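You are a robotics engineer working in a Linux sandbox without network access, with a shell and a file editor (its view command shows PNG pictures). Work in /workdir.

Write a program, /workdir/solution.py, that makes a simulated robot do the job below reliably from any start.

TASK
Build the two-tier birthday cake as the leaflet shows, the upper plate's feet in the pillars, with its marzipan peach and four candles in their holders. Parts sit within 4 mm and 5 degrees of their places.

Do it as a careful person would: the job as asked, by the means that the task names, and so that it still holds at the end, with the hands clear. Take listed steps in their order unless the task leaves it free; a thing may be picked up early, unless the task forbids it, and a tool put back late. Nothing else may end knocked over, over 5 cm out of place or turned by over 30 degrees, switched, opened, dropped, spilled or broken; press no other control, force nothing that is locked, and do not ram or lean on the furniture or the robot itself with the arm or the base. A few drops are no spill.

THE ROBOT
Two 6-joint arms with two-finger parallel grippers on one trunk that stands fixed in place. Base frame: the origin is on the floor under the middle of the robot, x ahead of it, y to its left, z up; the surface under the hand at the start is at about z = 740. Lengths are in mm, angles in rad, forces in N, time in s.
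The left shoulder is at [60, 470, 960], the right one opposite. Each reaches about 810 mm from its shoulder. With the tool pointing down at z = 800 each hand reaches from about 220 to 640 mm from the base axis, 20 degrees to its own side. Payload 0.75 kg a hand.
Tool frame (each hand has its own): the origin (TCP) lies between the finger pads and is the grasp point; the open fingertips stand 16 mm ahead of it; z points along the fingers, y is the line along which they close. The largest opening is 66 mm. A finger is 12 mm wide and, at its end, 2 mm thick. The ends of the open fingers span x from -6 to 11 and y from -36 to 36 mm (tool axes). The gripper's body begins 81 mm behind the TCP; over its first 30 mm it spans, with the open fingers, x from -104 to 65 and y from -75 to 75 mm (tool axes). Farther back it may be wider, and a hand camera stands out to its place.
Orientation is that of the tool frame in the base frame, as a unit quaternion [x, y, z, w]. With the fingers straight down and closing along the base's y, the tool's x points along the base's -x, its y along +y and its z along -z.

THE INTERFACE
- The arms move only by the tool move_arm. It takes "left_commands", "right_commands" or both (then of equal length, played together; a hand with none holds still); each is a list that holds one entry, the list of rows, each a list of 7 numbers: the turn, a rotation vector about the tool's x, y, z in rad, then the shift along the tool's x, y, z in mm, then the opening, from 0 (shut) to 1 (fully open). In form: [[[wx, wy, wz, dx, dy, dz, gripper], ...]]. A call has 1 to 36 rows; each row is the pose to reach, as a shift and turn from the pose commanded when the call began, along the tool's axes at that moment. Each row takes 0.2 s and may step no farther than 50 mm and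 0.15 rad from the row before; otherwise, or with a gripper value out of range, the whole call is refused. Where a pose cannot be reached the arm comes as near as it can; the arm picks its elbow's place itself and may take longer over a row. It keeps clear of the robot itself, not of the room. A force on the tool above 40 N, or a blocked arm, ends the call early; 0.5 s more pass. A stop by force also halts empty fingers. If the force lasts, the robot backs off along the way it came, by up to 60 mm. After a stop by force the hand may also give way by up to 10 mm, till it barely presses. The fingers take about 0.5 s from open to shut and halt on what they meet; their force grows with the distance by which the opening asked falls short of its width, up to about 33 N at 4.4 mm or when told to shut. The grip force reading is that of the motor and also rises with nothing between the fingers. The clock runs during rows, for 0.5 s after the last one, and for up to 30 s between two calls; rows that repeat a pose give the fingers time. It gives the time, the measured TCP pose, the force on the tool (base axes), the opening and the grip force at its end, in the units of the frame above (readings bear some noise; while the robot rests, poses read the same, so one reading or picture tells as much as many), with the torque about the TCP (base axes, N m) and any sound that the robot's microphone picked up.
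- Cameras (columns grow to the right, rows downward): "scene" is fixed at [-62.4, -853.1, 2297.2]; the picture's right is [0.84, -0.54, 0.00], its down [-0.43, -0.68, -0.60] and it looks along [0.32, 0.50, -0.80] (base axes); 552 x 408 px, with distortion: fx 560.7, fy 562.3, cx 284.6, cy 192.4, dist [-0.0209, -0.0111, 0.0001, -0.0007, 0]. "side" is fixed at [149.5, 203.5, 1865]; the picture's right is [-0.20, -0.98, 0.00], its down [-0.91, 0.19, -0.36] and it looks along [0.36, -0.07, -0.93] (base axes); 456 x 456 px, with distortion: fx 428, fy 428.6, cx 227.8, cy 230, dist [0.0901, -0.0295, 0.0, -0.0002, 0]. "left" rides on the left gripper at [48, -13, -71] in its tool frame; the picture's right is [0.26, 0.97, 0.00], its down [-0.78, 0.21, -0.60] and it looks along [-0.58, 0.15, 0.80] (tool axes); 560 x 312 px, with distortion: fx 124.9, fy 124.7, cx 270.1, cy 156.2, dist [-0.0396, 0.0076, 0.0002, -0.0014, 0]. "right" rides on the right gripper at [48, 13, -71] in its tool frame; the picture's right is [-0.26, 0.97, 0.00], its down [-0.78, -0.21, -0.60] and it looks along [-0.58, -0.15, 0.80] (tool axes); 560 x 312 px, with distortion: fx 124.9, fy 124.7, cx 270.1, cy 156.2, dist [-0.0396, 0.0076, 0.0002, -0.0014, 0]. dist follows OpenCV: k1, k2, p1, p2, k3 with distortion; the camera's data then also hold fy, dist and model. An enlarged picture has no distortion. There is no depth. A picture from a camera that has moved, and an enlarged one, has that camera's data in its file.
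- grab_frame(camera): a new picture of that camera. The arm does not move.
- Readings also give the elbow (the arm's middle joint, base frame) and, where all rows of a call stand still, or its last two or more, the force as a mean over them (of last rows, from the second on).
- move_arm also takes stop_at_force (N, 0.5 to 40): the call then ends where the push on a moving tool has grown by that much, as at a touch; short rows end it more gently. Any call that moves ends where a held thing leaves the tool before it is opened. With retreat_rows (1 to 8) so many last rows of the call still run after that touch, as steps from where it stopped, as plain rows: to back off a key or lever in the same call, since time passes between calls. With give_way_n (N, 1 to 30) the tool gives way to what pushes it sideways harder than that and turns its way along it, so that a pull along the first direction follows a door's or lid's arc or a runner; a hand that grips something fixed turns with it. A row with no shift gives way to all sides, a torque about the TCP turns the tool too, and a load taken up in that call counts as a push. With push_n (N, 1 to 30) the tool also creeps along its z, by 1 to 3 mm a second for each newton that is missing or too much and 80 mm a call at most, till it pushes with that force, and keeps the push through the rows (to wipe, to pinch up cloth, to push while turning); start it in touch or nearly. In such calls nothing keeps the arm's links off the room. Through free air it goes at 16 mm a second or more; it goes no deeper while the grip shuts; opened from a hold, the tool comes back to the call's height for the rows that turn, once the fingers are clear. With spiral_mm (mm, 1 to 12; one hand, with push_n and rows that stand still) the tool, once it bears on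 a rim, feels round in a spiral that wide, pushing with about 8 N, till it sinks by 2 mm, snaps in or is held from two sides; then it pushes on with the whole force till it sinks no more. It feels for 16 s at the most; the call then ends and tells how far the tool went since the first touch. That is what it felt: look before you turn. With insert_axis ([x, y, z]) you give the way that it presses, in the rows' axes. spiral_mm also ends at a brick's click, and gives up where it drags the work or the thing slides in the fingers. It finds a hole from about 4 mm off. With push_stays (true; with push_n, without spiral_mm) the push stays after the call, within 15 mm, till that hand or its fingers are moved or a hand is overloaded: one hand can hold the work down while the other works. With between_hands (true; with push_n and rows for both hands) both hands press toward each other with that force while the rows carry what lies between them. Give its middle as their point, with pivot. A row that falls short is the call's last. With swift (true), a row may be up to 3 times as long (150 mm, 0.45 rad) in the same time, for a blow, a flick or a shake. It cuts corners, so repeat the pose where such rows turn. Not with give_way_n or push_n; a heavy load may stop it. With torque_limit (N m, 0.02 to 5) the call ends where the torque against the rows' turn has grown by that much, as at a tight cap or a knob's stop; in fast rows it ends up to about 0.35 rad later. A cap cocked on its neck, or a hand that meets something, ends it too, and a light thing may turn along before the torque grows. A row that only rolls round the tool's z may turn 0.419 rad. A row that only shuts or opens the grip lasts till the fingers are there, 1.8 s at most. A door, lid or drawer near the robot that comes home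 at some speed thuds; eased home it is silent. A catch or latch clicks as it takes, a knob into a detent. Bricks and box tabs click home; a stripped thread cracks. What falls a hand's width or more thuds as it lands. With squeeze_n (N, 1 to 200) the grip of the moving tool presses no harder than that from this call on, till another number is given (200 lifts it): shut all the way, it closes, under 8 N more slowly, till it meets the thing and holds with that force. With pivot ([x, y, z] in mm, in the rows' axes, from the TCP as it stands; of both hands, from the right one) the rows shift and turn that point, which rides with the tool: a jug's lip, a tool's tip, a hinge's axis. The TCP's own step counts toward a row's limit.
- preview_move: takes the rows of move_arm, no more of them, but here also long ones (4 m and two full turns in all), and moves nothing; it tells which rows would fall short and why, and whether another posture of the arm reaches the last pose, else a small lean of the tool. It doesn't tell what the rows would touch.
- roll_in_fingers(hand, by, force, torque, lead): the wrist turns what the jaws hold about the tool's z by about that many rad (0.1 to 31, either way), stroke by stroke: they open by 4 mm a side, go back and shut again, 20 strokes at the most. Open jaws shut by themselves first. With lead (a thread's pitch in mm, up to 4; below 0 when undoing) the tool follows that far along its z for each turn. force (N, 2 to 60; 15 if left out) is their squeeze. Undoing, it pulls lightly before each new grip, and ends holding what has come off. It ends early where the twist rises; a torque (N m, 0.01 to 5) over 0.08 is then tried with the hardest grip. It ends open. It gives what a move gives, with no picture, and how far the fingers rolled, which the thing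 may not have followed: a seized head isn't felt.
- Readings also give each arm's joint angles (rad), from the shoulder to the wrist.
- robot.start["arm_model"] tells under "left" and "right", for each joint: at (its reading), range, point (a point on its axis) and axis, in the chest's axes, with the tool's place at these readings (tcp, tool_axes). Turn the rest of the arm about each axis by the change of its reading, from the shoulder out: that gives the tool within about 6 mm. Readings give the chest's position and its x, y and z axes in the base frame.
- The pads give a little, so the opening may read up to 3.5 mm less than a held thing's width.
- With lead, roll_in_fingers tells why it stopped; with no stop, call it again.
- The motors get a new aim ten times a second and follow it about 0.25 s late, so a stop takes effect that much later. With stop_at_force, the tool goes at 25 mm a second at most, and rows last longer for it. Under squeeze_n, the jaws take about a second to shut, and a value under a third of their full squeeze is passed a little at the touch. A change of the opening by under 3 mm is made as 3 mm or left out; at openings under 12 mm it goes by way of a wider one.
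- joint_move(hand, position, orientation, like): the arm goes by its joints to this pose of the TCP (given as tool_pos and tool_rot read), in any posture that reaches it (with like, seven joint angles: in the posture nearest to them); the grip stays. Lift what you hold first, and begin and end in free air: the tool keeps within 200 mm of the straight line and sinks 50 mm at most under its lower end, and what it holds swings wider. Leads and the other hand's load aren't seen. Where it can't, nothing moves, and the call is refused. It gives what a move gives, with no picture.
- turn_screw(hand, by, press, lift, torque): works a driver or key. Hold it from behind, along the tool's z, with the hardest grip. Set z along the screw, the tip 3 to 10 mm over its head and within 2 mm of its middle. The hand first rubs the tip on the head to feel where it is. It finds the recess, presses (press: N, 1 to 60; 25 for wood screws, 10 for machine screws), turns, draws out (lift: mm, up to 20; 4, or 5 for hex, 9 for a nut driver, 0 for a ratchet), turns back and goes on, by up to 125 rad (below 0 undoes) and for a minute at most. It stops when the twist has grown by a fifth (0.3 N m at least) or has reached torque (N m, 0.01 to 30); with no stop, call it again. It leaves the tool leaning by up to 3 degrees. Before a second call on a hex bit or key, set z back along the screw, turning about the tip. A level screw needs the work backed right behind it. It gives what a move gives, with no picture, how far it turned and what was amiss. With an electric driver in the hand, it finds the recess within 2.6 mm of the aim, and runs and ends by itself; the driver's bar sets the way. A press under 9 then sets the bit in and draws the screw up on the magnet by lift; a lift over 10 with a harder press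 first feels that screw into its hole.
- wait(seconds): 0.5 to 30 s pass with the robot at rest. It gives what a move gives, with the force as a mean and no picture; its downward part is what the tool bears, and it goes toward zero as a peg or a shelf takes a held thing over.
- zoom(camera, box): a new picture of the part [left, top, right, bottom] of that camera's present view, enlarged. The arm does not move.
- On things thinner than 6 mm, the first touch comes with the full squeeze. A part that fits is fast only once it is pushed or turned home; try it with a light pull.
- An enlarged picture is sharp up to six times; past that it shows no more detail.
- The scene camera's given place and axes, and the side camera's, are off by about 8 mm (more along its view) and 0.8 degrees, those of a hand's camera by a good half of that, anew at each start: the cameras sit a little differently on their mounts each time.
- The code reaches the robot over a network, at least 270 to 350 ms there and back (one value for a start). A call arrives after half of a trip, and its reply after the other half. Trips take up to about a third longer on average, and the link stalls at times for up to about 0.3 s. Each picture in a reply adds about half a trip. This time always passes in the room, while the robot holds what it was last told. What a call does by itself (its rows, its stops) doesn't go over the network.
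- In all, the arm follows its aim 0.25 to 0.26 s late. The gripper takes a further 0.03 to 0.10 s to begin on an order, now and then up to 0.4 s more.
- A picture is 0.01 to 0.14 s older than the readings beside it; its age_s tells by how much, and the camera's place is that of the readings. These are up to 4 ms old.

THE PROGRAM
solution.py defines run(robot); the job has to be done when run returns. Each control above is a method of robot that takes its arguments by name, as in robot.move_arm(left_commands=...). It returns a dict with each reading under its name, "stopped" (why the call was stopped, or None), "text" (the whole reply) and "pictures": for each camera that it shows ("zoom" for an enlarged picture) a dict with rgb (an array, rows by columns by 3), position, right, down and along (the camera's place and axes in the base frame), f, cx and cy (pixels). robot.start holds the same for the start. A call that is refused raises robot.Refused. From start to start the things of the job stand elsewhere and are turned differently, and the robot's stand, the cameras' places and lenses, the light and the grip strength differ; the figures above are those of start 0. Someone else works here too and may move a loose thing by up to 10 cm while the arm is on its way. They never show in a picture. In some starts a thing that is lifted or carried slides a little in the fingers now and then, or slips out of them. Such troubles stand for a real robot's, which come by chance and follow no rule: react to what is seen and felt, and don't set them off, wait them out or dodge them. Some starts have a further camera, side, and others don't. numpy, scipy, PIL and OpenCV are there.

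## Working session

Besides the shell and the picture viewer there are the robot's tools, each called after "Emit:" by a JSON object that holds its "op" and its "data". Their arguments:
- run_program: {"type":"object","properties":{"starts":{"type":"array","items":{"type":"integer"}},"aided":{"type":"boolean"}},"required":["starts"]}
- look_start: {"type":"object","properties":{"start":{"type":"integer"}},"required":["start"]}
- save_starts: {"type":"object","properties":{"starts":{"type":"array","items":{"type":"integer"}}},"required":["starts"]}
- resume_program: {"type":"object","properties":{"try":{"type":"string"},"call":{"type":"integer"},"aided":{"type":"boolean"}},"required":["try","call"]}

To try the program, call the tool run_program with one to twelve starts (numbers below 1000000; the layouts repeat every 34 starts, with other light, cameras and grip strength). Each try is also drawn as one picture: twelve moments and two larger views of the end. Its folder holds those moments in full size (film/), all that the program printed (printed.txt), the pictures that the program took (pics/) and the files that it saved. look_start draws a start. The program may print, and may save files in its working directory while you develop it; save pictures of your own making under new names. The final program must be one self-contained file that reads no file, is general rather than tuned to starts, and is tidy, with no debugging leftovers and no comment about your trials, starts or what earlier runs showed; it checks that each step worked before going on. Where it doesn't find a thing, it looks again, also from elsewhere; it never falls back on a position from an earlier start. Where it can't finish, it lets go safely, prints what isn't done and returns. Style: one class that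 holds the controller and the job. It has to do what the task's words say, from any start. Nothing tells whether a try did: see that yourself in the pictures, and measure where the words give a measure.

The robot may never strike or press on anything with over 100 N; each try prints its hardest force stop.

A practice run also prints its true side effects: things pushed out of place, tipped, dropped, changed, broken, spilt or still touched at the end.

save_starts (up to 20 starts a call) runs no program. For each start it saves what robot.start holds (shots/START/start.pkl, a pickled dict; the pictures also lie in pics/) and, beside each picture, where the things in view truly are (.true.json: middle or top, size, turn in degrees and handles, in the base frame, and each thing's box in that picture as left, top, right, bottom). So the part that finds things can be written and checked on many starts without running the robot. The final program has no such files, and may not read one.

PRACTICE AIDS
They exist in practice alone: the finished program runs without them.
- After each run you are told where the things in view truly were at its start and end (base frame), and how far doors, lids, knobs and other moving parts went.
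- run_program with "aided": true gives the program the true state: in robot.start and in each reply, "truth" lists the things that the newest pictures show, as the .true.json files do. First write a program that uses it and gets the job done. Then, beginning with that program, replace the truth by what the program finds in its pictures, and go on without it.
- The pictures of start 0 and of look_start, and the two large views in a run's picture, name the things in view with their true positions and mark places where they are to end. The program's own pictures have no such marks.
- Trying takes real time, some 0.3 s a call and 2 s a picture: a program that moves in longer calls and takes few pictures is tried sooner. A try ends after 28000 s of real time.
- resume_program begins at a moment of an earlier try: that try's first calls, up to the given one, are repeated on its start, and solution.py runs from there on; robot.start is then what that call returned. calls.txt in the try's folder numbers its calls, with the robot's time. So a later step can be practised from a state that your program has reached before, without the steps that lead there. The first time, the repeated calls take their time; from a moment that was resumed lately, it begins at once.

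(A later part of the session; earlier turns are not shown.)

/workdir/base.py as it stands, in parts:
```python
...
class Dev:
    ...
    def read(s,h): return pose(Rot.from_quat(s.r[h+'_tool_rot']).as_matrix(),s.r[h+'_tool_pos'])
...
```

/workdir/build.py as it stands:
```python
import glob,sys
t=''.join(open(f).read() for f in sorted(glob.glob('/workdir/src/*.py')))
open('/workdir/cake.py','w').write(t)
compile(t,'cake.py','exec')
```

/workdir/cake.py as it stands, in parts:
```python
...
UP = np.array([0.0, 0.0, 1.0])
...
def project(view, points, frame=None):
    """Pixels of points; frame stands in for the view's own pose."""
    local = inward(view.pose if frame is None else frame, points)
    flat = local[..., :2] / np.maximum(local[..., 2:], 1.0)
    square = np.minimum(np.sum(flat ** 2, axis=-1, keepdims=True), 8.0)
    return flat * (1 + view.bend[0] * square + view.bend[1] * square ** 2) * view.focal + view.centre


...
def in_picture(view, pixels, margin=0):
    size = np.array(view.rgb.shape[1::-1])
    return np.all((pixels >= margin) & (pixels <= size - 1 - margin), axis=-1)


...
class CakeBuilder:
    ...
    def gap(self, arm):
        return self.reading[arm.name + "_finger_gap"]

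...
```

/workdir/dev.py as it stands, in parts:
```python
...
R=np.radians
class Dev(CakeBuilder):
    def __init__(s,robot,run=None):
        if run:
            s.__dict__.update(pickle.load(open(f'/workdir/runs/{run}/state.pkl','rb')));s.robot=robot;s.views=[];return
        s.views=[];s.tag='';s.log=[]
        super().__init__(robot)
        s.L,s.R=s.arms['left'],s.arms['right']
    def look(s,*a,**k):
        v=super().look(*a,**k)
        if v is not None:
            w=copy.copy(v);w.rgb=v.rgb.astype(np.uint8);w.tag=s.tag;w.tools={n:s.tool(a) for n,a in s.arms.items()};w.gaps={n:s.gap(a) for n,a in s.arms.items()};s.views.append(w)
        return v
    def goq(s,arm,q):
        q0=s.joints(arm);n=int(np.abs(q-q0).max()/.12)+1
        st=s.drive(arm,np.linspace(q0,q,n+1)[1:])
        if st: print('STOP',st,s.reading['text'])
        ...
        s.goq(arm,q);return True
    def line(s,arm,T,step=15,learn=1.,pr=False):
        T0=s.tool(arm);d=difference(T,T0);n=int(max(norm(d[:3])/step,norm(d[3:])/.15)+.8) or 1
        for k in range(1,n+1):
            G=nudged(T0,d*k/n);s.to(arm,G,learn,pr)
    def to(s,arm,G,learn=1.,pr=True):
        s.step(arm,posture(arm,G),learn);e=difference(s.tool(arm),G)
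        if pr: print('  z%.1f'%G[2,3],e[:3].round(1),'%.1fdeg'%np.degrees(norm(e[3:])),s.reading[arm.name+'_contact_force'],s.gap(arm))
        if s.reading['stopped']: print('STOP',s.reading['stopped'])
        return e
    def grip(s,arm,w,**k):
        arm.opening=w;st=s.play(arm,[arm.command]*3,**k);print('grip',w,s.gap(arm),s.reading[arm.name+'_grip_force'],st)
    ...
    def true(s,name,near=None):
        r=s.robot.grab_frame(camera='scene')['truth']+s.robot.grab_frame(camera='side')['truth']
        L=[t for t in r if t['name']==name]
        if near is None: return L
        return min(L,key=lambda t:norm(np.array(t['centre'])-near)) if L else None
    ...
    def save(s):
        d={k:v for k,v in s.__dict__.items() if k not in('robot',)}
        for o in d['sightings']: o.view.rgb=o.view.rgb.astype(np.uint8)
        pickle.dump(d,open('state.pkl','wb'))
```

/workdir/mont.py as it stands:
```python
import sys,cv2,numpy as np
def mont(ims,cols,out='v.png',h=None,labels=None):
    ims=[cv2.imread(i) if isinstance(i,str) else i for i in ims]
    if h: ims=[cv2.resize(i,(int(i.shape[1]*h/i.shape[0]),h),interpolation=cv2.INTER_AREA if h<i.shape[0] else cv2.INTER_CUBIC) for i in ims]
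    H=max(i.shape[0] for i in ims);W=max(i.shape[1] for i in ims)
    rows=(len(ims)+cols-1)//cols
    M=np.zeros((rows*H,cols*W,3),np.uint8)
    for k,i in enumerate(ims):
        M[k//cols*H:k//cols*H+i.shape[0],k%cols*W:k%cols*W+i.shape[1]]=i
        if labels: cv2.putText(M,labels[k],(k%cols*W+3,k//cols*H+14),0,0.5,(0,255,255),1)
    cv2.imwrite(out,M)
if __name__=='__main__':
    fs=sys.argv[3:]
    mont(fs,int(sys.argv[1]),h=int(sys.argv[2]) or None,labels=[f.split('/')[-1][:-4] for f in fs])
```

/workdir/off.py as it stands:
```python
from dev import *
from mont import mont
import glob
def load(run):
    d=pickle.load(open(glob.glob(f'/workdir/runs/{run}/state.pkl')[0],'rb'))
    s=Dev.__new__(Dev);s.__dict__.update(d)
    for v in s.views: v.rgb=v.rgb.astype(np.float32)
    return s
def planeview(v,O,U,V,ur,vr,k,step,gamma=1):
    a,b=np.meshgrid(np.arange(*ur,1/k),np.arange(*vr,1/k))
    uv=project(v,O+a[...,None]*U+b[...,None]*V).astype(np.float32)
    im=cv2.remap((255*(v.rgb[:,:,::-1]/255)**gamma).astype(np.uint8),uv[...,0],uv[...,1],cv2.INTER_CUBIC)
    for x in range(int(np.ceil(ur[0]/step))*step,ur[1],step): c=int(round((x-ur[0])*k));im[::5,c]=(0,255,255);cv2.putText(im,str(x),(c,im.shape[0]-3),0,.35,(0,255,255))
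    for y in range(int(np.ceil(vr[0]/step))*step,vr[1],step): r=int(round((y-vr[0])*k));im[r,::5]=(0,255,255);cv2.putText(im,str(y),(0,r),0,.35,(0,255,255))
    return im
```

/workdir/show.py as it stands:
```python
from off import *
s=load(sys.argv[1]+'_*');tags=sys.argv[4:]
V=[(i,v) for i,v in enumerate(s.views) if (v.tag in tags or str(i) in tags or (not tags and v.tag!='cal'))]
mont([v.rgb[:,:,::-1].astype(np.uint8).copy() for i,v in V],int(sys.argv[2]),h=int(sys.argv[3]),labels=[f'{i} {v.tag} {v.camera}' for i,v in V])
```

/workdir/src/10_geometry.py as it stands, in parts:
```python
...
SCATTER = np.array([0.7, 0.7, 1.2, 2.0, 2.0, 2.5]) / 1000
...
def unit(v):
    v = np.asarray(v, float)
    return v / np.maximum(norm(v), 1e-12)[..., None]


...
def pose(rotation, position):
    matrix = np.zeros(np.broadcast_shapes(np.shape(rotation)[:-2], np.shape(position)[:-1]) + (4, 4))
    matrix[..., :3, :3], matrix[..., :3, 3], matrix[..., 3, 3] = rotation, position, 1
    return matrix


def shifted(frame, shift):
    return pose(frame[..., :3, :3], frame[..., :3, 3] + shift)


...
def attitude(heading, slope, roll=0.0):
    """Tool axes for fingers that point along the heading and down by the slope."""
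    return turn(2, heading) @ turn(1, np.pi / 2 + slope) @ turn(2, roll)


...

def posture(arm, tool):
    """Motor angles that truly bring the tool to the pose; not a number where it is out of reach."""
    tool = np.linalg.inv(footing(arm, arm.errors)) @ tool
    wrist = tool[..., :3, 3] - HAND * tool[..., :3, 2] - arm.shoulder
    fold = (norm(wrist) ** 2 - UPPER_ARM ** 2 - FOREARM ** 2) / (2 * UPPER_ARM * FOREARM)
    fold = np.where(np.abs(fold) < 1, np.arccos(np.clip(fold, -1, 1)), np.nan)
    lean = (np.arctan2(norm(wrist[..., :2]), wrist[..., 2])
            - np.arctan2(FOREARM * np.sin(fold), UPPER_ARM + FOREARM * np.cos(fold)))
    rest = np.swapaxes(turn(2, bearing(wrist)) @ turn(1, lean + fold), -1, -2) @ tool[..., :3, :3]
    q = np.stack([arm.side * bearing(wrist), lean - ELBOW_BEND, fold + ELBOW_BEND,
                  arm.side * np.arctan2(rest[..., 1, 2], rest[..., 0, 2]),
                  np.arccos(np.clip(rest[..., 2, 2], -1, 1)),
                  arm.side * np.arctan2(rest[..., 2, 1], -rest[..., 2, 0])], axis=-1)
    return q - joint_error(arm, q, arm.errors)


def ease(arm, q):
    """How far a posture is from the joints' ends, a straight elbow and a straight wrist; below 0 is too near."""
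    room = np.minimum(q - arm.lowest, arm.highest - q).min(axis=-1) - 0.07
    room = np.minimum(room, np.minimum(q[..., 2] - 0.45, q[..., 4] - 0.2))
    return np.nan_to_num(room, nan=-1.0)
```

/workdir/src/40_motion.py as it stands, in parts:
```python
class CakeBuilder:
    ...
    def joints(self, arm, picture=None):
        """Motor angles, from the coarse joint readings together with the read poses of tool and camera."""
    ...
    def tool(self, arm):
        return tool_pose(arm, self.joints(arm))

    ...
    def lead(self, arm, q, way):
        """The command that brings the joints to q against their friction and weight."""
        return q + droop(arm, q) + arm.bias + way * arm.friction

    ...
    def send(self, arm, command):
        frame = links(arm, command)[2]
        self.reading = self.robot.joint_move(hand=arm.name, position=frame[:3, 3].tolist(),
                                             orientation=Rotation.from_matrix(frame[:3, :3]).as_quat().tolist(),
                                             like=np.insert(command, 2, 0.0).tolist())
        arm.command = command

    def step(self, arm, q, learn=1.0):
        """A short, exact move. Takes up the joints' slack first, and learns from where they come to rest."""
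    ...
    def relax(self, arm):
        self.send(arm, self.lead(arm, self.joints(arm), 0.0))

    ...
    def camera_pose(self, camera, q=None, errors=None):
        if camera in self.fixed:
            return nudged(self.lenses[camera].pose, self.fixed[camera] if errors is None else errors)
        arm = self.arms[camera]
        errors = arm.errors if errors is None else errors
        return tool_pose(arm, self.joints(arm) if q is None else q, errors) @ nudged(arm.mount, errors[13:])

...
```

View /workdir/v.png

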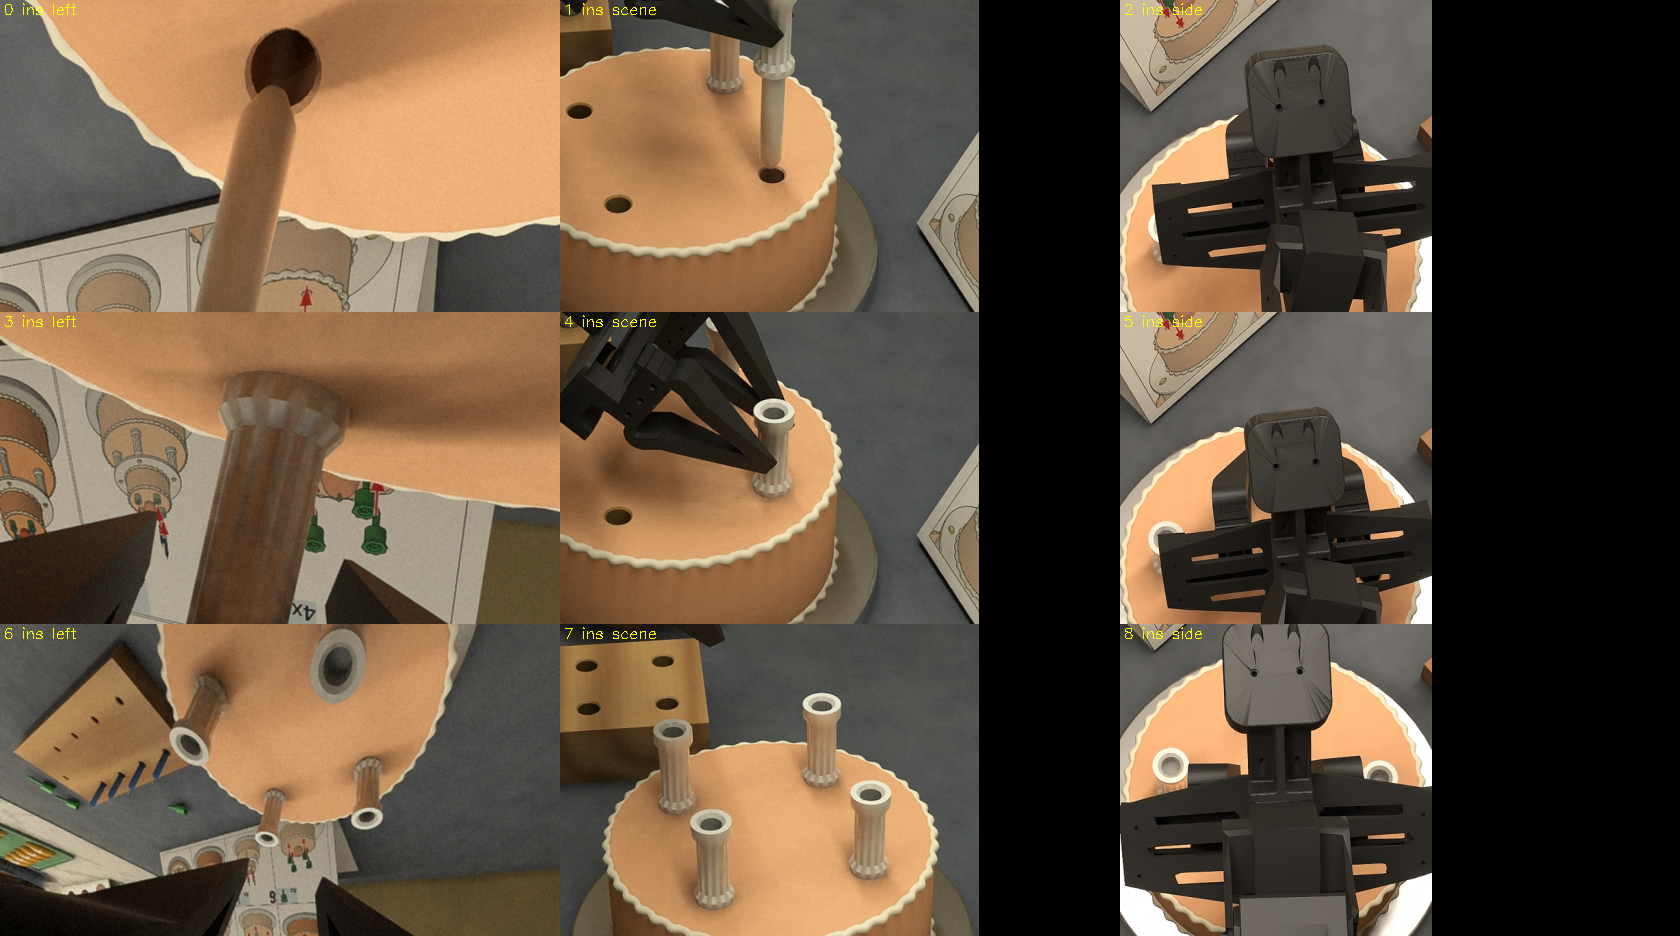

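```bash
cd /workdir
python3 - <<'E'
p='src/10_geometry.py';t=open(p).read()
t=t.replace('def posture(arm, tool):\n    """Motor angles that truly bring the tool to the pose; not a number where it is out of reach."""','def posture(arm, tool, bend=1):\n    """Motor angles for a true pose of the tool, the wrist bent down (1) or up (-1); NaN where out of reach."""')
t=t.replace('''np.arctan2(rest[..., 1, 2], rest[..., 0, 2]),
                  np.arccos(''','''np.arctan2(bend * rest[..., 1, 2], bend * rest[..., 0, 2]),
                  bend * np.arccos(''').replace("np.arctan2(rest[..., 2, 1], -rest[..., 2, 0])","np.arctan2(bend * rest[..., 2, 1], -bend * rest[..., 2, 0])").replace("q[..., 4] - 0.2","np.abs(q[..., 4]) - 0.2")
open(p,'w').write(t)
p='dev.py';t=open(p).read()
a=t.index('    def goq(');b=t.index('    def line(')
t=t[:a]+'''    def goq(s,arm,q,seg=.5):
        q0=s.joints(arm);n=int(np.abs(q-q0).max()/seg)+1
        for x in np.linspace(q0,q,n+1)[1:]:
            s.send(arm,s.lead(arm,x,np.clip((x-s.joints(arm))/SCATTER,-1,1)))
            if s.reading['stopped']: print('STOP',s.reading['stopped'])
    def go(s,arm,T,bend=None,seg=.5):
        q=posture(arm,T,bend or np.sign(arm.command[4]))
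        if ease(arm,q)<-.15: raise Exception(f'unreachable {T[:3,3]} {q}')
        s.goq(arm,q,seg);return True
'''+t[b:]
t=t.replace("s.step(arm,posture(arm,G),learn)","s.step(arm,posture(arm,G,np.sign(arm.command[4])),learn)")
open(p,'w').write(t)
E
python3 build.py
cat > solution.py <<'E'
import sys,os; sys.path.insert(0,'/workdir')
from dev import *
def run(robot):
    s=Dev(robot,'016_start13');a=s.L
    try:
        print(a.lowest,a.highest)
        C=s.places['small cake'][:3,3].copy();C[2]=786;h=R(10);d=attitude(h,0)[:,2];P=C-57*d
        def at(P,h,sl): A=attitude(h,R(sl),R(90));return pose(A,P-A@[3.3,0,15])
        s.tag='plate'
        def pics(Q): s.look('left',Q+[0,0,20],50);s.look('scene',Q,60)
        s.go(a,shifted(s.tool(a),[0,0,60]));s.go(a,at(P+[-30,0,190],h,23),-1);s.grip(a,30);s.go(a,at(P-30*d+[0,0,40],h,23));print(a.command)
        s.to(a,at(P-30*d+[0,0,15],h,23),1,0);s.to(a,at(P-25*d+[0,0,3],h,23),1,0);s.to(a,at(P-10*d,h,23),1,0);s.to(a,at(P,h,23));s.relax(a);pics(C)
        s.grip(a,0);print(s.true('small cake'));pics(C)
        for z,sl in ((7,19),(14,15),(22,10),(32,5),(45,0),(60,-5),(80,-5)): s.to(a,at(P+[0,0,z],h,sl))
        print(s.true('small cake'));pics(C+[0,0,80])
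        s.go(a,at(P+[0,0,170],h,-5),seg=.15);L=np.array([580,26.6,960]);h2=R(0);P2=L-57*attitude(h2,0)[:,2];s.go(a,at(P2,h2,-5),seg=.15);s.relax(a);print(s.true('small cake'),a.command)
        s.go(s.R,pose(attitude(R(55),R(25)),[520,-110,930]));s.relax(s.R);s.look('right',L,60);s.look('right',P2,20);pics(L)
        robot.wait(seconds=20);print(s.true('small cake'));robot.wait(seconds=.5)
    finally: s.save()
E
```

```text
(no output)
```

Emit:
{"op": "resume_program", "data": {"try": "016_start13", "call": 297, "aided": true}}

```text
start 13: the program ran to its end; ended at 545 s after 64 calls; force stops 0; side effects: pc upper broken; pc upper is still touched; picture: runs/017_start13/film.png
truly, at the start (base frame, mm): cake pillar middle [533.0, 293.0, 803.0], turned -102.0 degrees; cake pillar middle [523.0, 244.0, 803.0], turned -102.0 degrees; cake pillar middle [582.0, 282.0, 803.0], turned -102.0 degrees; cake pillar middle [572.0, 233.0, 803.0], turned -102.0 degrees; small cake middle [599.0, 428.0, 804.0], turned -91.0 degrees; candle holder middle [643.0, -231.0, 748.0], turned 145.0 degrees; birthday candle middle [569.0, -138.0, 776.0], turned -92.0 degrees; candle holder middle [527.0, -414.0, 748.0], turned 98.0 degrees; birthday candle middle [567.0, -183.0, 776.0], turned -92.0 degrees; candle holder middle [562.0, -422.0, 748.0], turned 116.0 degrees; birthday candle middle [565.0, -228.0, 776.0], turned -92.0 degrees; candle holder middle [457.0, -389.0, 748.0], turned 93.0 degrees; birthday candle middle [564.0, -273.0, 776.0], turned -92.0 degrees; marzipan peach middle [386.0, -246.0, 749.0], turned 137.0 degrees; large cake middle [579.0, 30.0, 781.0], turned -90.0 degrees; pillar block middle [552.0, 263.0, 760.0], turned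 -102.0 degrees
truly, at the end (base frame, mm): cake pillar middle [622.0, -14.0, 815.0], turned -97.0 degrees; cake pillar middle [623.0, 72.0, 815.0], turned -95.0 degrees; cake pillar middle [539.0, 72.0, 815.0], turned -97.0 degrees; cake pillar middle [537.0, -13.0, 815.0], turned -90.0 degrees; small cake middle [579.0, 34.0, 983.0], turned -100.0 degrees; candle holder middle [643.0, -231.0, 748.0], turned 145.0 degrees; birthday candle middle [569.0, -138.0, 776.0], turned -92.0 degrees; candle holder middle [527.0, -414.0, 748.0], turned 98.0 degrees; birthday candle middle [567.0, -183.0, 776.0], turned -92.0 degrees; candle holder middle [562.0, -422.0, 748.0], turned 116.0 degrees; birthday candle middle [565.0, -228.0, 776.0], turned -92.0 degrees; candle holder middle [457.0, -389.0, 748.0], turned 93.0 degrees; birthday candle middle [564.0, -273.0, 776.0], turned -92.0 degrees; marzipan peach middle [386.0, -246.0, 749.0], turned 137.0 degrees; large cake middle [580.0, 29.0, 781.0], turned -91.0 degrees; candle block middle [541.0, -224.0, 753.0], turned -92.0 degrees
[-3.05 -1.82  0.03 -3.05 -1.83 -3.05] [3.05 1.22 3.11 3.05 2.2  3.05]
grip 30 29.1 0.1 None
[ 0.37  0.48  2.37  0.59 -0.92 -1.74]
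  z791.9 [-0.2  0.7 -0.7] 0.3deg [-9.5, 2.0, 6.1] 29.1
grip 0 6.4 21.7 None
[{'name': 'small cake', 'centre': [601.0, 428.0, 807.0], 'size': [146.0, 146.0, 57.0], 'yaw': -91.0, 'tilt': 1, 'foot_top_z': [778.0, 837.0]}, {'name': 'small cake', 'centre': [601.0, 428.0, 808.0], 'size': [146.0, 146.0, 57.0], 'yaw': -91.0, 'tilt': 0, 'foot_top_z': [779.0, 837.0]}]
  z797.9 [1.7 1.1 2.1] 0.6deg [8.0, -1.3, 5.0] 3.8
  z803.9 [0.5 0.6 0.5] 0.3deg [8.3, -0.1, 4.0] 2.6
  z810.6 [-2.   0.3 -4.6] 1.1deg [7.1, -1.5, 3.2] 1.9
  z819.3 [-0.9 -0.8 -3.1] 0.8deg [-6.4, 3.0, 7.1] 1.9
  z831.0 [-0.4 -0.4 -1.5] 0.2deg [-7.4, 2.5, 8.7] 1.9
  z844.7 [-0.2  0.3 -0.4] 0.2deg [-7.0, 0.7, 7.0] 1.9
  z864.7 [-0.4  0.5 -1.8] 0.3deg [6.4, -1.4, -15.8] 1.9
[{'name': 'small cake', 'centre': [597.0, 428.0, 889.0], 'size': [146.0, 146.0, 57.0], 'yaw': -91.0, 'tilt': 5, 'foot_top_z': [852.0, 925.0]}, {'name': 'small cake', 'centre': [597.0, 428.0, 889.0], 'size': [146.0, 146.0, 57.0], 'yaw': -91.0, 'tilt': 5, 'foot_top_z': [852.0, 925.0]}]
[{'name': 'small cake', 'centre': [580.0, 32.0, 982.0], 'size': [146.0, 146.0, 57.0], 'yaw': -101.0, 'tilt': 5, 'foot_top_z': [946.0, 1018.0]}, {'name': 'small cake', 'centre': [580.0, 32.0, 982.0], 'size': [146.0, 146.0, 57.0], 'yaw': -101.0, 'tilt': 5, 'foot_top_z': [947.0, 1018.0]}] [ 1.07  0.82  1.32  1.16 -1.21 -2.45]
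[{'name': 'small cake', 'centre': [579.0, 34.0, 983.0], 'size': [146.0, 146.0, 57.0], 'yaw': -100.0, 'tilt': 5, 'foot_top_z': [947.0, 1019.0]}, {'name': 'small cake', 'centre': [579.0, 34.0, 983.0], 'size': [146.0, 146.0, 57.0], 'yaw': -100.0, 'tilt': 5, 'foot_top_z': [947.0, 1019.0]}]
```

```bash
cd /workdir; python3 show.py 017 4 312; tail -1 runs/017*/calls.txt
```

```text
361 544.5 s wait
```

View /workdir/v.png

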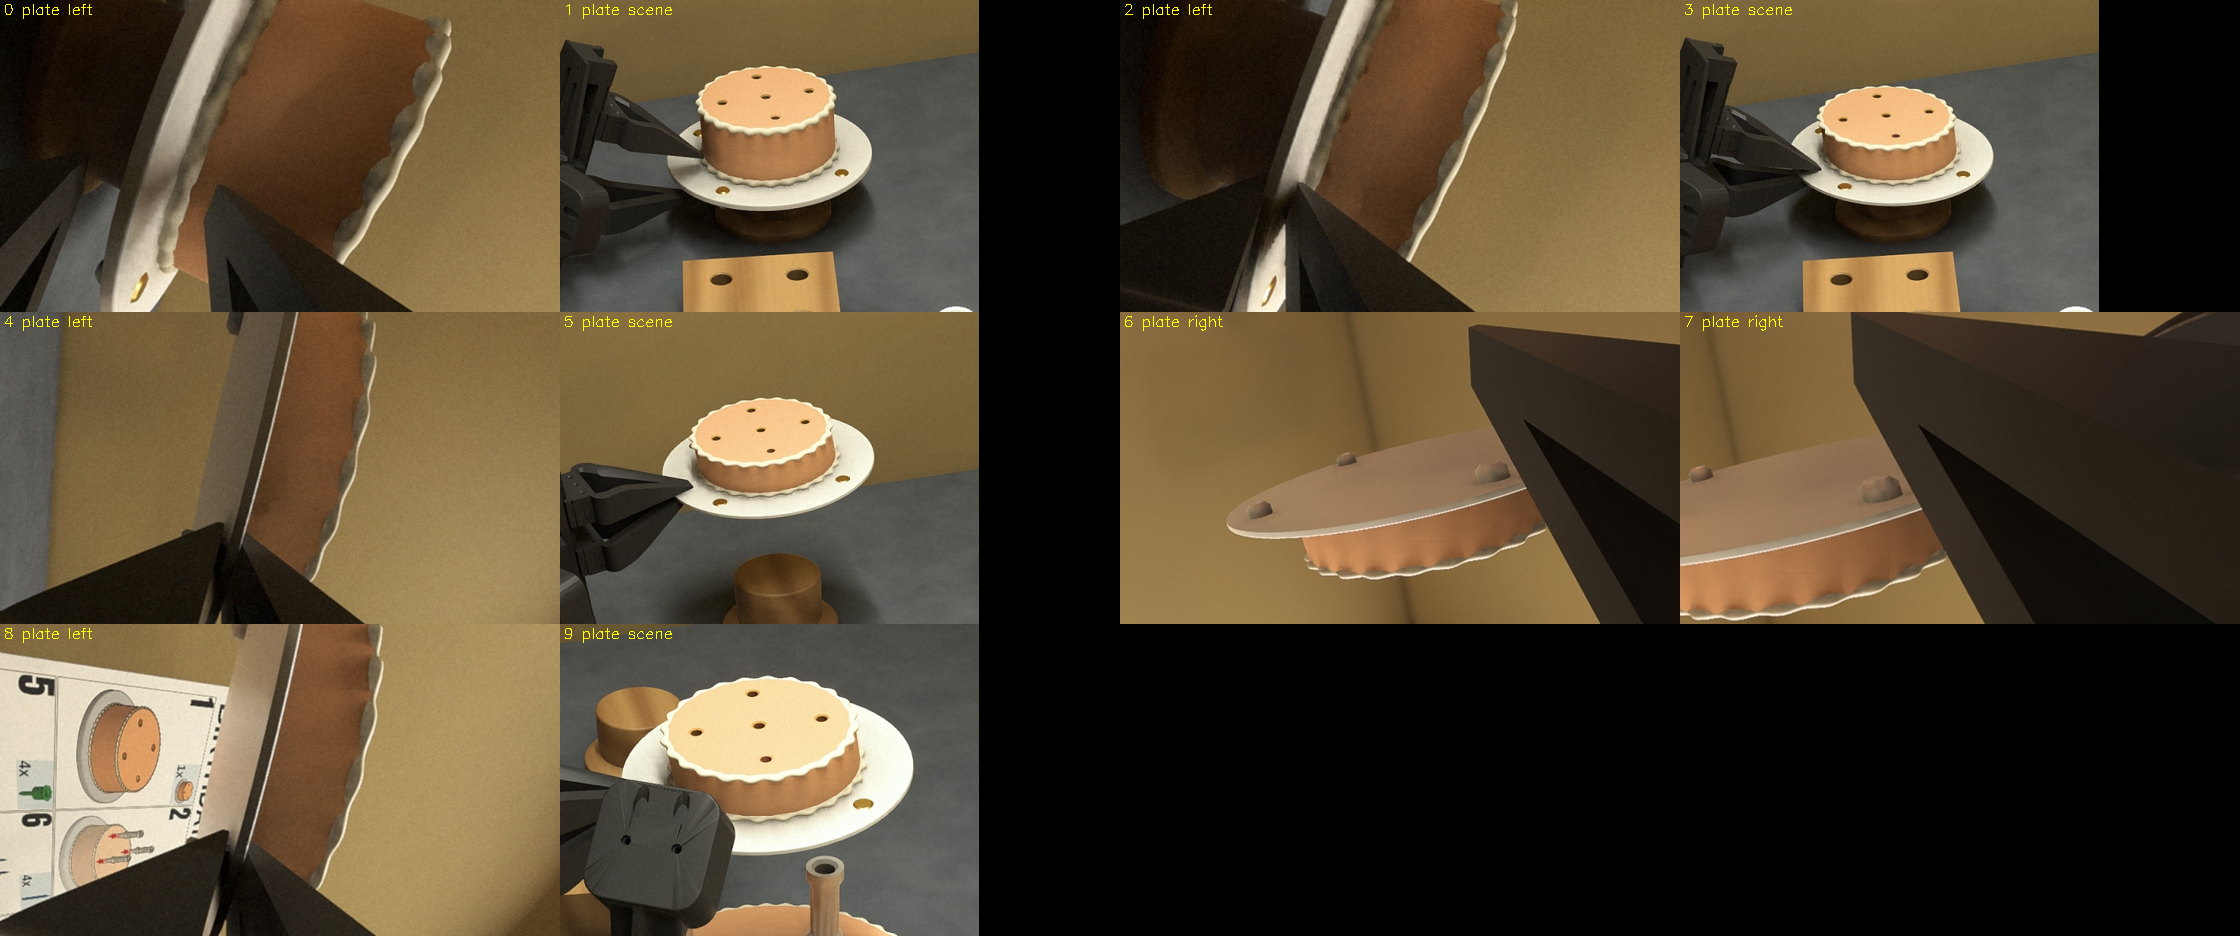

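```bash
cd /workdir; sed -n '312,326p' runs/017*/calls.txt; python3 - <<'E'
p='dev.py';t=open(p).read()
t=t.replace("s.robot=robot;s.views=[];return","s.robot=robot;s.views=[];s.reading=robot.start;return")
open(p,'w').write(t)
E
cat > solution.py <<'E'
import sys,os; sys.path.insert(0,'/workdir')
from dev import *
def run(robot):
    s=Dev(robot,'016_start13');a=s.L;a.opening=30
    try:
        s.relax(a)
        C=s.places['small cake'][:3,3].copy();C[2]=785;h=R(10);d=attitude(h,0)[:,2];P=C-60*d
        def at(P,h,sl): A=attitude(h,R(sl),R(90));return pose(A,P-A@[3.3,0,15])
        s.tag='plate'
        s.to(a,at(P-10*d,h,23),1,0);s.to(a,at(P,h,23));s.relax(a)
        s.grip(a,0,squeeze_n=4);s.look('scene',C,60)
        for z,sl in ((7,19),(14,15),(22,10),(32,5),(45,0)): s.to(a,at(P+[0,0,z],h,sl))
        for f in (4,6,8,11,14,18,30):
            s.grip(a,0,squeeze_n=f);s.tag=str(f);s.look('scene',C+[0,0,55],60);print(s.true('small cake',C))
    finally: s.save()
E
```

```text
312 476.4 s joint_move
313 476.8 s zoom
314 477.3 s zoom
315 479.2 s move_arm
316 479.5 s grab_frame
317 480.0 s grab_frame
318 480.5 s zoom
319 481.1 s zoom
320 482.3 s joint_move
321 483.5 s joint_move
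322 484.6 s joint_move
323 485.9 s joint_move
324 486.9 s joint_move
325 488.1 s joint_move
326 489.3 s joint_move
```

Emit:
{"op": "resume_program", "data": {"try": "017_start13", "call": 312, "aided": true}}

```text
start 13: the program ran to its end; ended at 518 s after 43 calls; force stops 0; side effects: pc upper broken; pc upper is still touched; picture: runs/018_start13/film.png
truly, at the start (base frame, mm): cake pillar middle [533.0, 293.0, 803.0], turned -102.0 degrees; cake pillar middle [523.0, 244.0, 803.0], turned -102.0 degrees; cake pillar middle [582.0, 282.0, 803.0], turned -102.0 degrees; cake pillar middle [572.0, 233.0, 803.0], turned -102.0 degrees; small cake middle [599.0, 428.0, 804.0], turned -91.0 degrees; candle holder middle [643.0, -231.0, 748.0], turned 145.0 degrees; birthday candle middle [569.0, -138.0, 776.0], turned -92.0 degrees; candle holder middle [527.0, -414.0, 748.0], turned 98.0 degrees; birthday candle middle [567.0, -183.0, 776.0], turned -92.0 degrees; candle holder middle [562.0, -422.0, 748.0], turned 116.0 degrees; birthday candle middle [565.0, -228.0, 776.0], turned -92.0 degrees; candle holder middle [457.0, -389.0, 748.0], turned 93.0 degrees; birthday candle middle [564.0, -273.0, 776.0], turned -92.0 degrees; marzipan peach middle [386.0, -246.0, 749.0], turned 137.0 degrees; large cake middle [579.0, 30.0, 781.0], turned -90.0 degrees; pillar block middle [552.0, 263.0, 760.0], turned -102.0 degrees
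truly, at the end (base frame, mm): cake pillar middle [622.0, -14.0, 815.0], turned -97.0 degrees; cake pillar middle [623.0, 72.0, 815.0], turned -95.0 degrees; cake pillar middle [539.0, 72.0, 815.0], turned -97.0 degrees; cake pillar middle [537.0, -13.0, 815.0], turned -90.0 degrees; small cake middle [606.0, 429.0, 834.0], turned -92.0 degrees; candle holder middle [643.0, -231.0, 748.0], turned 145.0 degrees; birthday candle middle [569.0, -138.0, 776.0], turned -92.0 degrees; candle holder middle [527.0, -414.0, 748.0], turned 98.0 degrees; birthday candle middle [567.0, -183.0, 776.0], turned -92.0 degrees; candle holder middle [562.0, -422.0, 748.0], turned 116.0 degrees; birthday candle middle [565.0, -228.0, 776.0], turned -92.0 degrees; candle holder middle [457.0, -389.0, 748.0], turned 93.0 degrees; birthday candle middle [564.0, -273.0, 776.0], turned -92.0 degrees; marzipan peach middle [386.0, -246.0, 749.0], turned 137.0 degrees; wooden riser middle [599.0, 428.0, 763.0], turned -91.0 degrees; pillar block middle [552.0, 262.0, 760.0], turned -101.0 degrees
  z790.9 [-0.6 -0.9 -2.2] 0.3deg [-9.0, 2.1, 8.0] 29.1
grip 0 7.4 22.1 None
  z796.9 [-0.6 -0.7 -1.4] 0.4deg [5.8, -0.2, 1.2] 5.8
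  z802.9 [-0.7  0.2 -1.4] 0.3deg [7.4, -2.5, 2.0] 4.5
  z809.6 [ 0.2  0.4 -1. ] 0.2deg [-5.4, 3.2, 7.6] 3.5
  z818.3 [ 0.3 -1.8 -0.3] 0.3deg [-5.1, 3.5, 5.5] 5.4
  z830.0 [-0.2  0.8 -1. ] 0.2deg [-6.5, 1.0, 8.2] 7.4
grip 0 7.4 4.6 None
{'name': 'small cake', 'centre': [602.0, 429.0, 817.0], 'size': [146.0, 146.0, 57.0], 'yaw': -91.0, 'tilt': 27, 'foot_top_z': [752.0, 881.0]}
grip 0 7.4 4.7 None
{'name': 'small cake', 'centre': [603.0, 429.0, 817.0], 'size': [146.0, 146.0, 57.0], 'yaw': -91.0, 'tilt': 27, 'foot_top_z': [752.0, 881.0]}
grip 0 7.0 7.6 None
{'name': 'small cake', 'centre': [603.0, 429.0, 815.0], 'size': [146.0, 146.0, 57.0], 'yaw': -91.0, 'tilt': 28, 'foot_top_z': [750.0, 880.0]}
grip 0 6.7 11.2 None
{'name': 'small cake', 'centre': [603.0, 429.0, 815.0], 'size': [146.0, 146.0, 57.0], 'yaw': -91.0, 'tilt': 29, 'foot_top_z': [749.0, 880.0]}
grip 0 6.7 12.9 None
{'name': 'small cake', 'centre': [603.0, 429.0, 814.0], 'size': [146.0, 146.0, 57.0], 'yaw': -92.0, 'tilt': 29, 'foot_top_z': [749.0, 880.0]}
grip 0 3.2 21.1 None
{'name': 'small cake', 'centre': [605.0, 429.0, 834.0], 'size': [146.0, 146.0, 57.0], 'yaw': -92.0, 'tilt': 12, 'foot_top_z': [788.0, 880.0]}
grip 0 2.9 20.7 None
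{'name': 'small cake', 'centre': [606.0, 429.0, 834.0], 'size': [146.0, 146.0, 57.0], 'yaw': -92.0, 'tilt': 12, 'foot_top_z': [788.0, 880.0]}
```

```bash
cd /workdir; python3 show.py 018 4 240; tail -1 runs/018*/calls.txt
```

```text
355 518.1 s grab_frame
```

View /workdir/v.png

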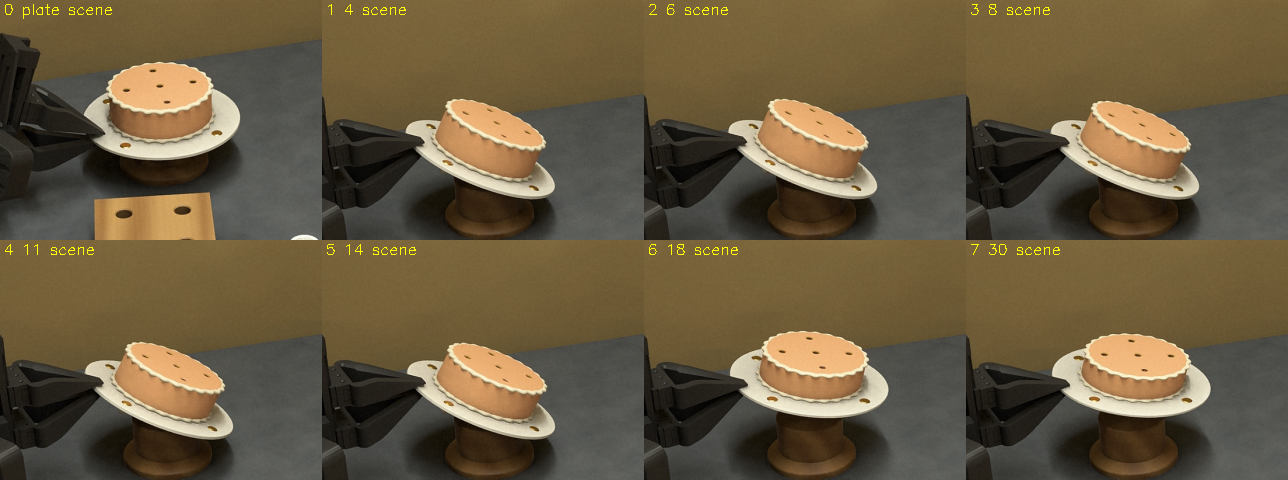

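```bash
cd /workdir
python3 - <<'E'
from off import *
s=load('013_*');C=s.places['small cake'][:3,3].copy();ims=[]
V=[v for v in s.views[:4]]
for v in V:
    if not in_picture(v,project(v,C,s.camera_pose(v.camera))): continue
    v.pose=s.camera_pose(v.camera);U=unit(np.cross(UP,C-v.pose[:3,3]));W=np.cross(U,UP)
    ims.append(planeview(v,np.r_[C[:2],788],-U,-W if False else np.cross(UP,U),(-80,80),(-40,80),6,5))
mont(ims,2)
E
cp v.png v1.png
cat > solution.py <<'E'
import sys,os; sys.path.insert(0,'/workdir')
from dev import *
def run(robot):
    s=Dev(robot,'016_start13');a=s.L;a.opening=30
    try:
        s.relax(a)
        C=s.places['small cake'][:3,3].copy();C[2]=787;h=R(5);d=attitude(h,0)[:,2];P=C-53*d
        def at(P,h,sl,g): A=attitude(h,R(sl),R(90));return pose(A,P-A@[3.3,g/2,15.3])
        s.tag='plate'
        s.to(a,at(P-16*d+[0,0,2],h,28,12),1,0);s.grip(a,18,squeeze_n=3);s.to(a,at(P-7*d+[0,0,1],h,28,12));s.to(a,at(P,h,28,12));s.relax(a)
        s.look('scene',C,60);s.look('left',P,15)
        s.grip(a,0,squeeze_n=3);s.look('scene',C,60);s.look('left',P,15)
        for z,sl in ((7,22),(14,16),(20,10),(24,4),(28,-3),(32,-8)): s.to(a,at(P+[0,0,z],h,sl,max(3,s.gap(a)-2)));print(s.reading['left_grip_force'])
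        for f in (3,5,6,7,8,10,12,14):
            s.grip(a,0,squeeze_n=f);s.tag=str(f);s.look('scene',C+[0,0,35],60);t=s.true('small cake',C);print(t['centre'],t['tilt'])
    finally: s.save()
E
```

```text
(no output)
```

Emit:
{"op": "resume_program", "data": {"try": "017_start13", "call": 312, "aided": true}}

```text
start 13: the program ran to its end; ended at 527 s after 53 calls; force stops 1, the hardest at 40 N; side effects: pc upper broken; pc upper is still touched; picture: runs/019_start13/film.png
truly, at the start (base frame, mm): cake pillar middle [533.0, 293.0, 803.0], turned -102.0 degrees; cake pillar middle [523.0, 244.0, 803.0], turned -102.0 degrees; cake pillar middle [582.0, 282.0, 803.0], turned -102.0 degrees; cake pillar middle [572.0, 233.0, 803.0], turned -102.0 degrees; small cake middle [599.0, 428.0, 804.0], turned -91.0 degrees; candle holder middle [643.0, -231.0, 748.0], turned 145.0 degrees; birthday candle middle [569.0, -138.0, 776.0], turned -92.0 degrees; candle holder middle [527.0, -414.0, 748.0], turned 98.0 degrees; birthday candle middle [567.0, -183.0, 776.0], turned -92.0 degrees; candle holder middle [562.0, -422.0, 748.0], turned 116.0 degrees; birthday candle middle [565.0, -228.0, 776.0], turned -92.0 degrees; candle holder middle [457.0, -389.0, 748.0], turned 93.0 degrees; birthday candle middle [564.0, -273.0, 776.0], turned -92.0 degrees; marzipan peach middle [386.0, -246.0, 749.0], turned 137.0 degrees; large cake middle [579.0, 30.0, 781.0], turned -90.0 degrees; pillar block middle [552.0, 263.0, 760.0], turned -102.0 degrees
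truly, at the end (base frame, mm): cake pillar middle [622.0, -14.0, 815.0], turned -97.0 degrees; cake pillar middle [623.0, 72.0, 815.0], turned -95.0 degrees; cake pillar middle [539.0, 72.0, 815.0], turned -97.0 degrees; cake pillar middle [537.0, -13.0, 815.0], turned -90.0 degrees; small cake middle [608.0, 428.0, 812.0], turned -91.0 degrees; candle holder middle [643.0, -231.0, 748.0], turned 145.0 degrees; birthday candle middle [569.0, -138.0, 776.0], turned -92.0 degrees; candle holder middle [527.0, -414.0, 748.0], turned 98.0 degrees; birthday candle middle [567.0, -183.0, 776.0], turned -92.0 degrees; candle holder middle [562.0, -422.0, 748.0], turned 116.0 degrees; birthday candle middle [565.0, -228.0, 776.0], turned -92.0 degrees; candle holder middle [457.0, -389.0, 748.0], turned 93.0 degrees; birthday candle middle [564.0, -273.0, 776.0], turned -92.0 degrees; marzipan peach middle [386.0, -246.0, 749.0], turned 137.0 degrees; wooden riser middle [599.0, 428.0, 763.0], turned -91.0 degrees; pillar block middle [552.0, 262.0, 760.0], turned -101.0 degrees
grip 18 19.2 0.1 None
  z789.9 [-1.4  1.3 -2.4] 0.2deg [-10.8, 1.2, 6.9] 19.2
  z788.9 [-0.5 -0.5 -0.9] 0.7deg [-9.6, 0.8, 6.5] 19.2
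grip 0 11.5 2.1 None
  z795.3 [-0.3 -0.7 -0.2] 0.5deg [6.8, -1.1, 3.5] 7.7
2.9
  z802.5 [-0.2 -0.3 -2.1] 0.7deg [0.0, -1.3, -3.3] 4.5
STOP stopped (left hand): the held thing left the tool; the commanded pose is now the measured one
1.6
  z808.2 [-0.9 -1.2 -2.4] 0.2deg [-5.4, 2.8, 2.2] 3.5
1.9
  z810.6 [ 0.4 -0.1  0.1] 0.3deg [-5.2, 0.7, 8.6] 5.8
3.2
  z812.3 [0.1 0.3 7. ] 1.0deg [-16.9, 3.9, 22.5] 8.6
3.3
  z813.6 [ 0.8 -1.2 11.1] 0.9deg [3.3, 1.9, -2.5] 9.9
STOP stopped (left hand): the force on the tool passed its limit at 40 N (the readings are from after the stop); the commanded pose is now the measured one
2.6
grip 0 9.9 3.3 None
[608.0, 428.0, 814.0] 27
grip 0 9.9 4.2 None
[608.0, 428.0, 814.0] 27
grip 0 9.6 6.0 None
[608.0, 428.0, 813.0] 28
grip 0 9.3 6.3 None
[608.0, 428.0, 813.0] 28
grip 0 9.3 8.7 None
[608.0, 428.0, 813.0] 29
grip 0 9.0 10.8 None
[608.0, 428.0, 812.0] 29
grip 0 9.0 10.4 None
[608.0, 428.0, 812.0] 29
grip 0 8.6 12.6 None
[608.0, 428.0, 812.0] 29
```

```bash
cd /workdir; python3 show.py 019 4 260; python3 -c "
from mont import *
mont(['v.png','v1.png'],1)"
```

```text
(no output)
```

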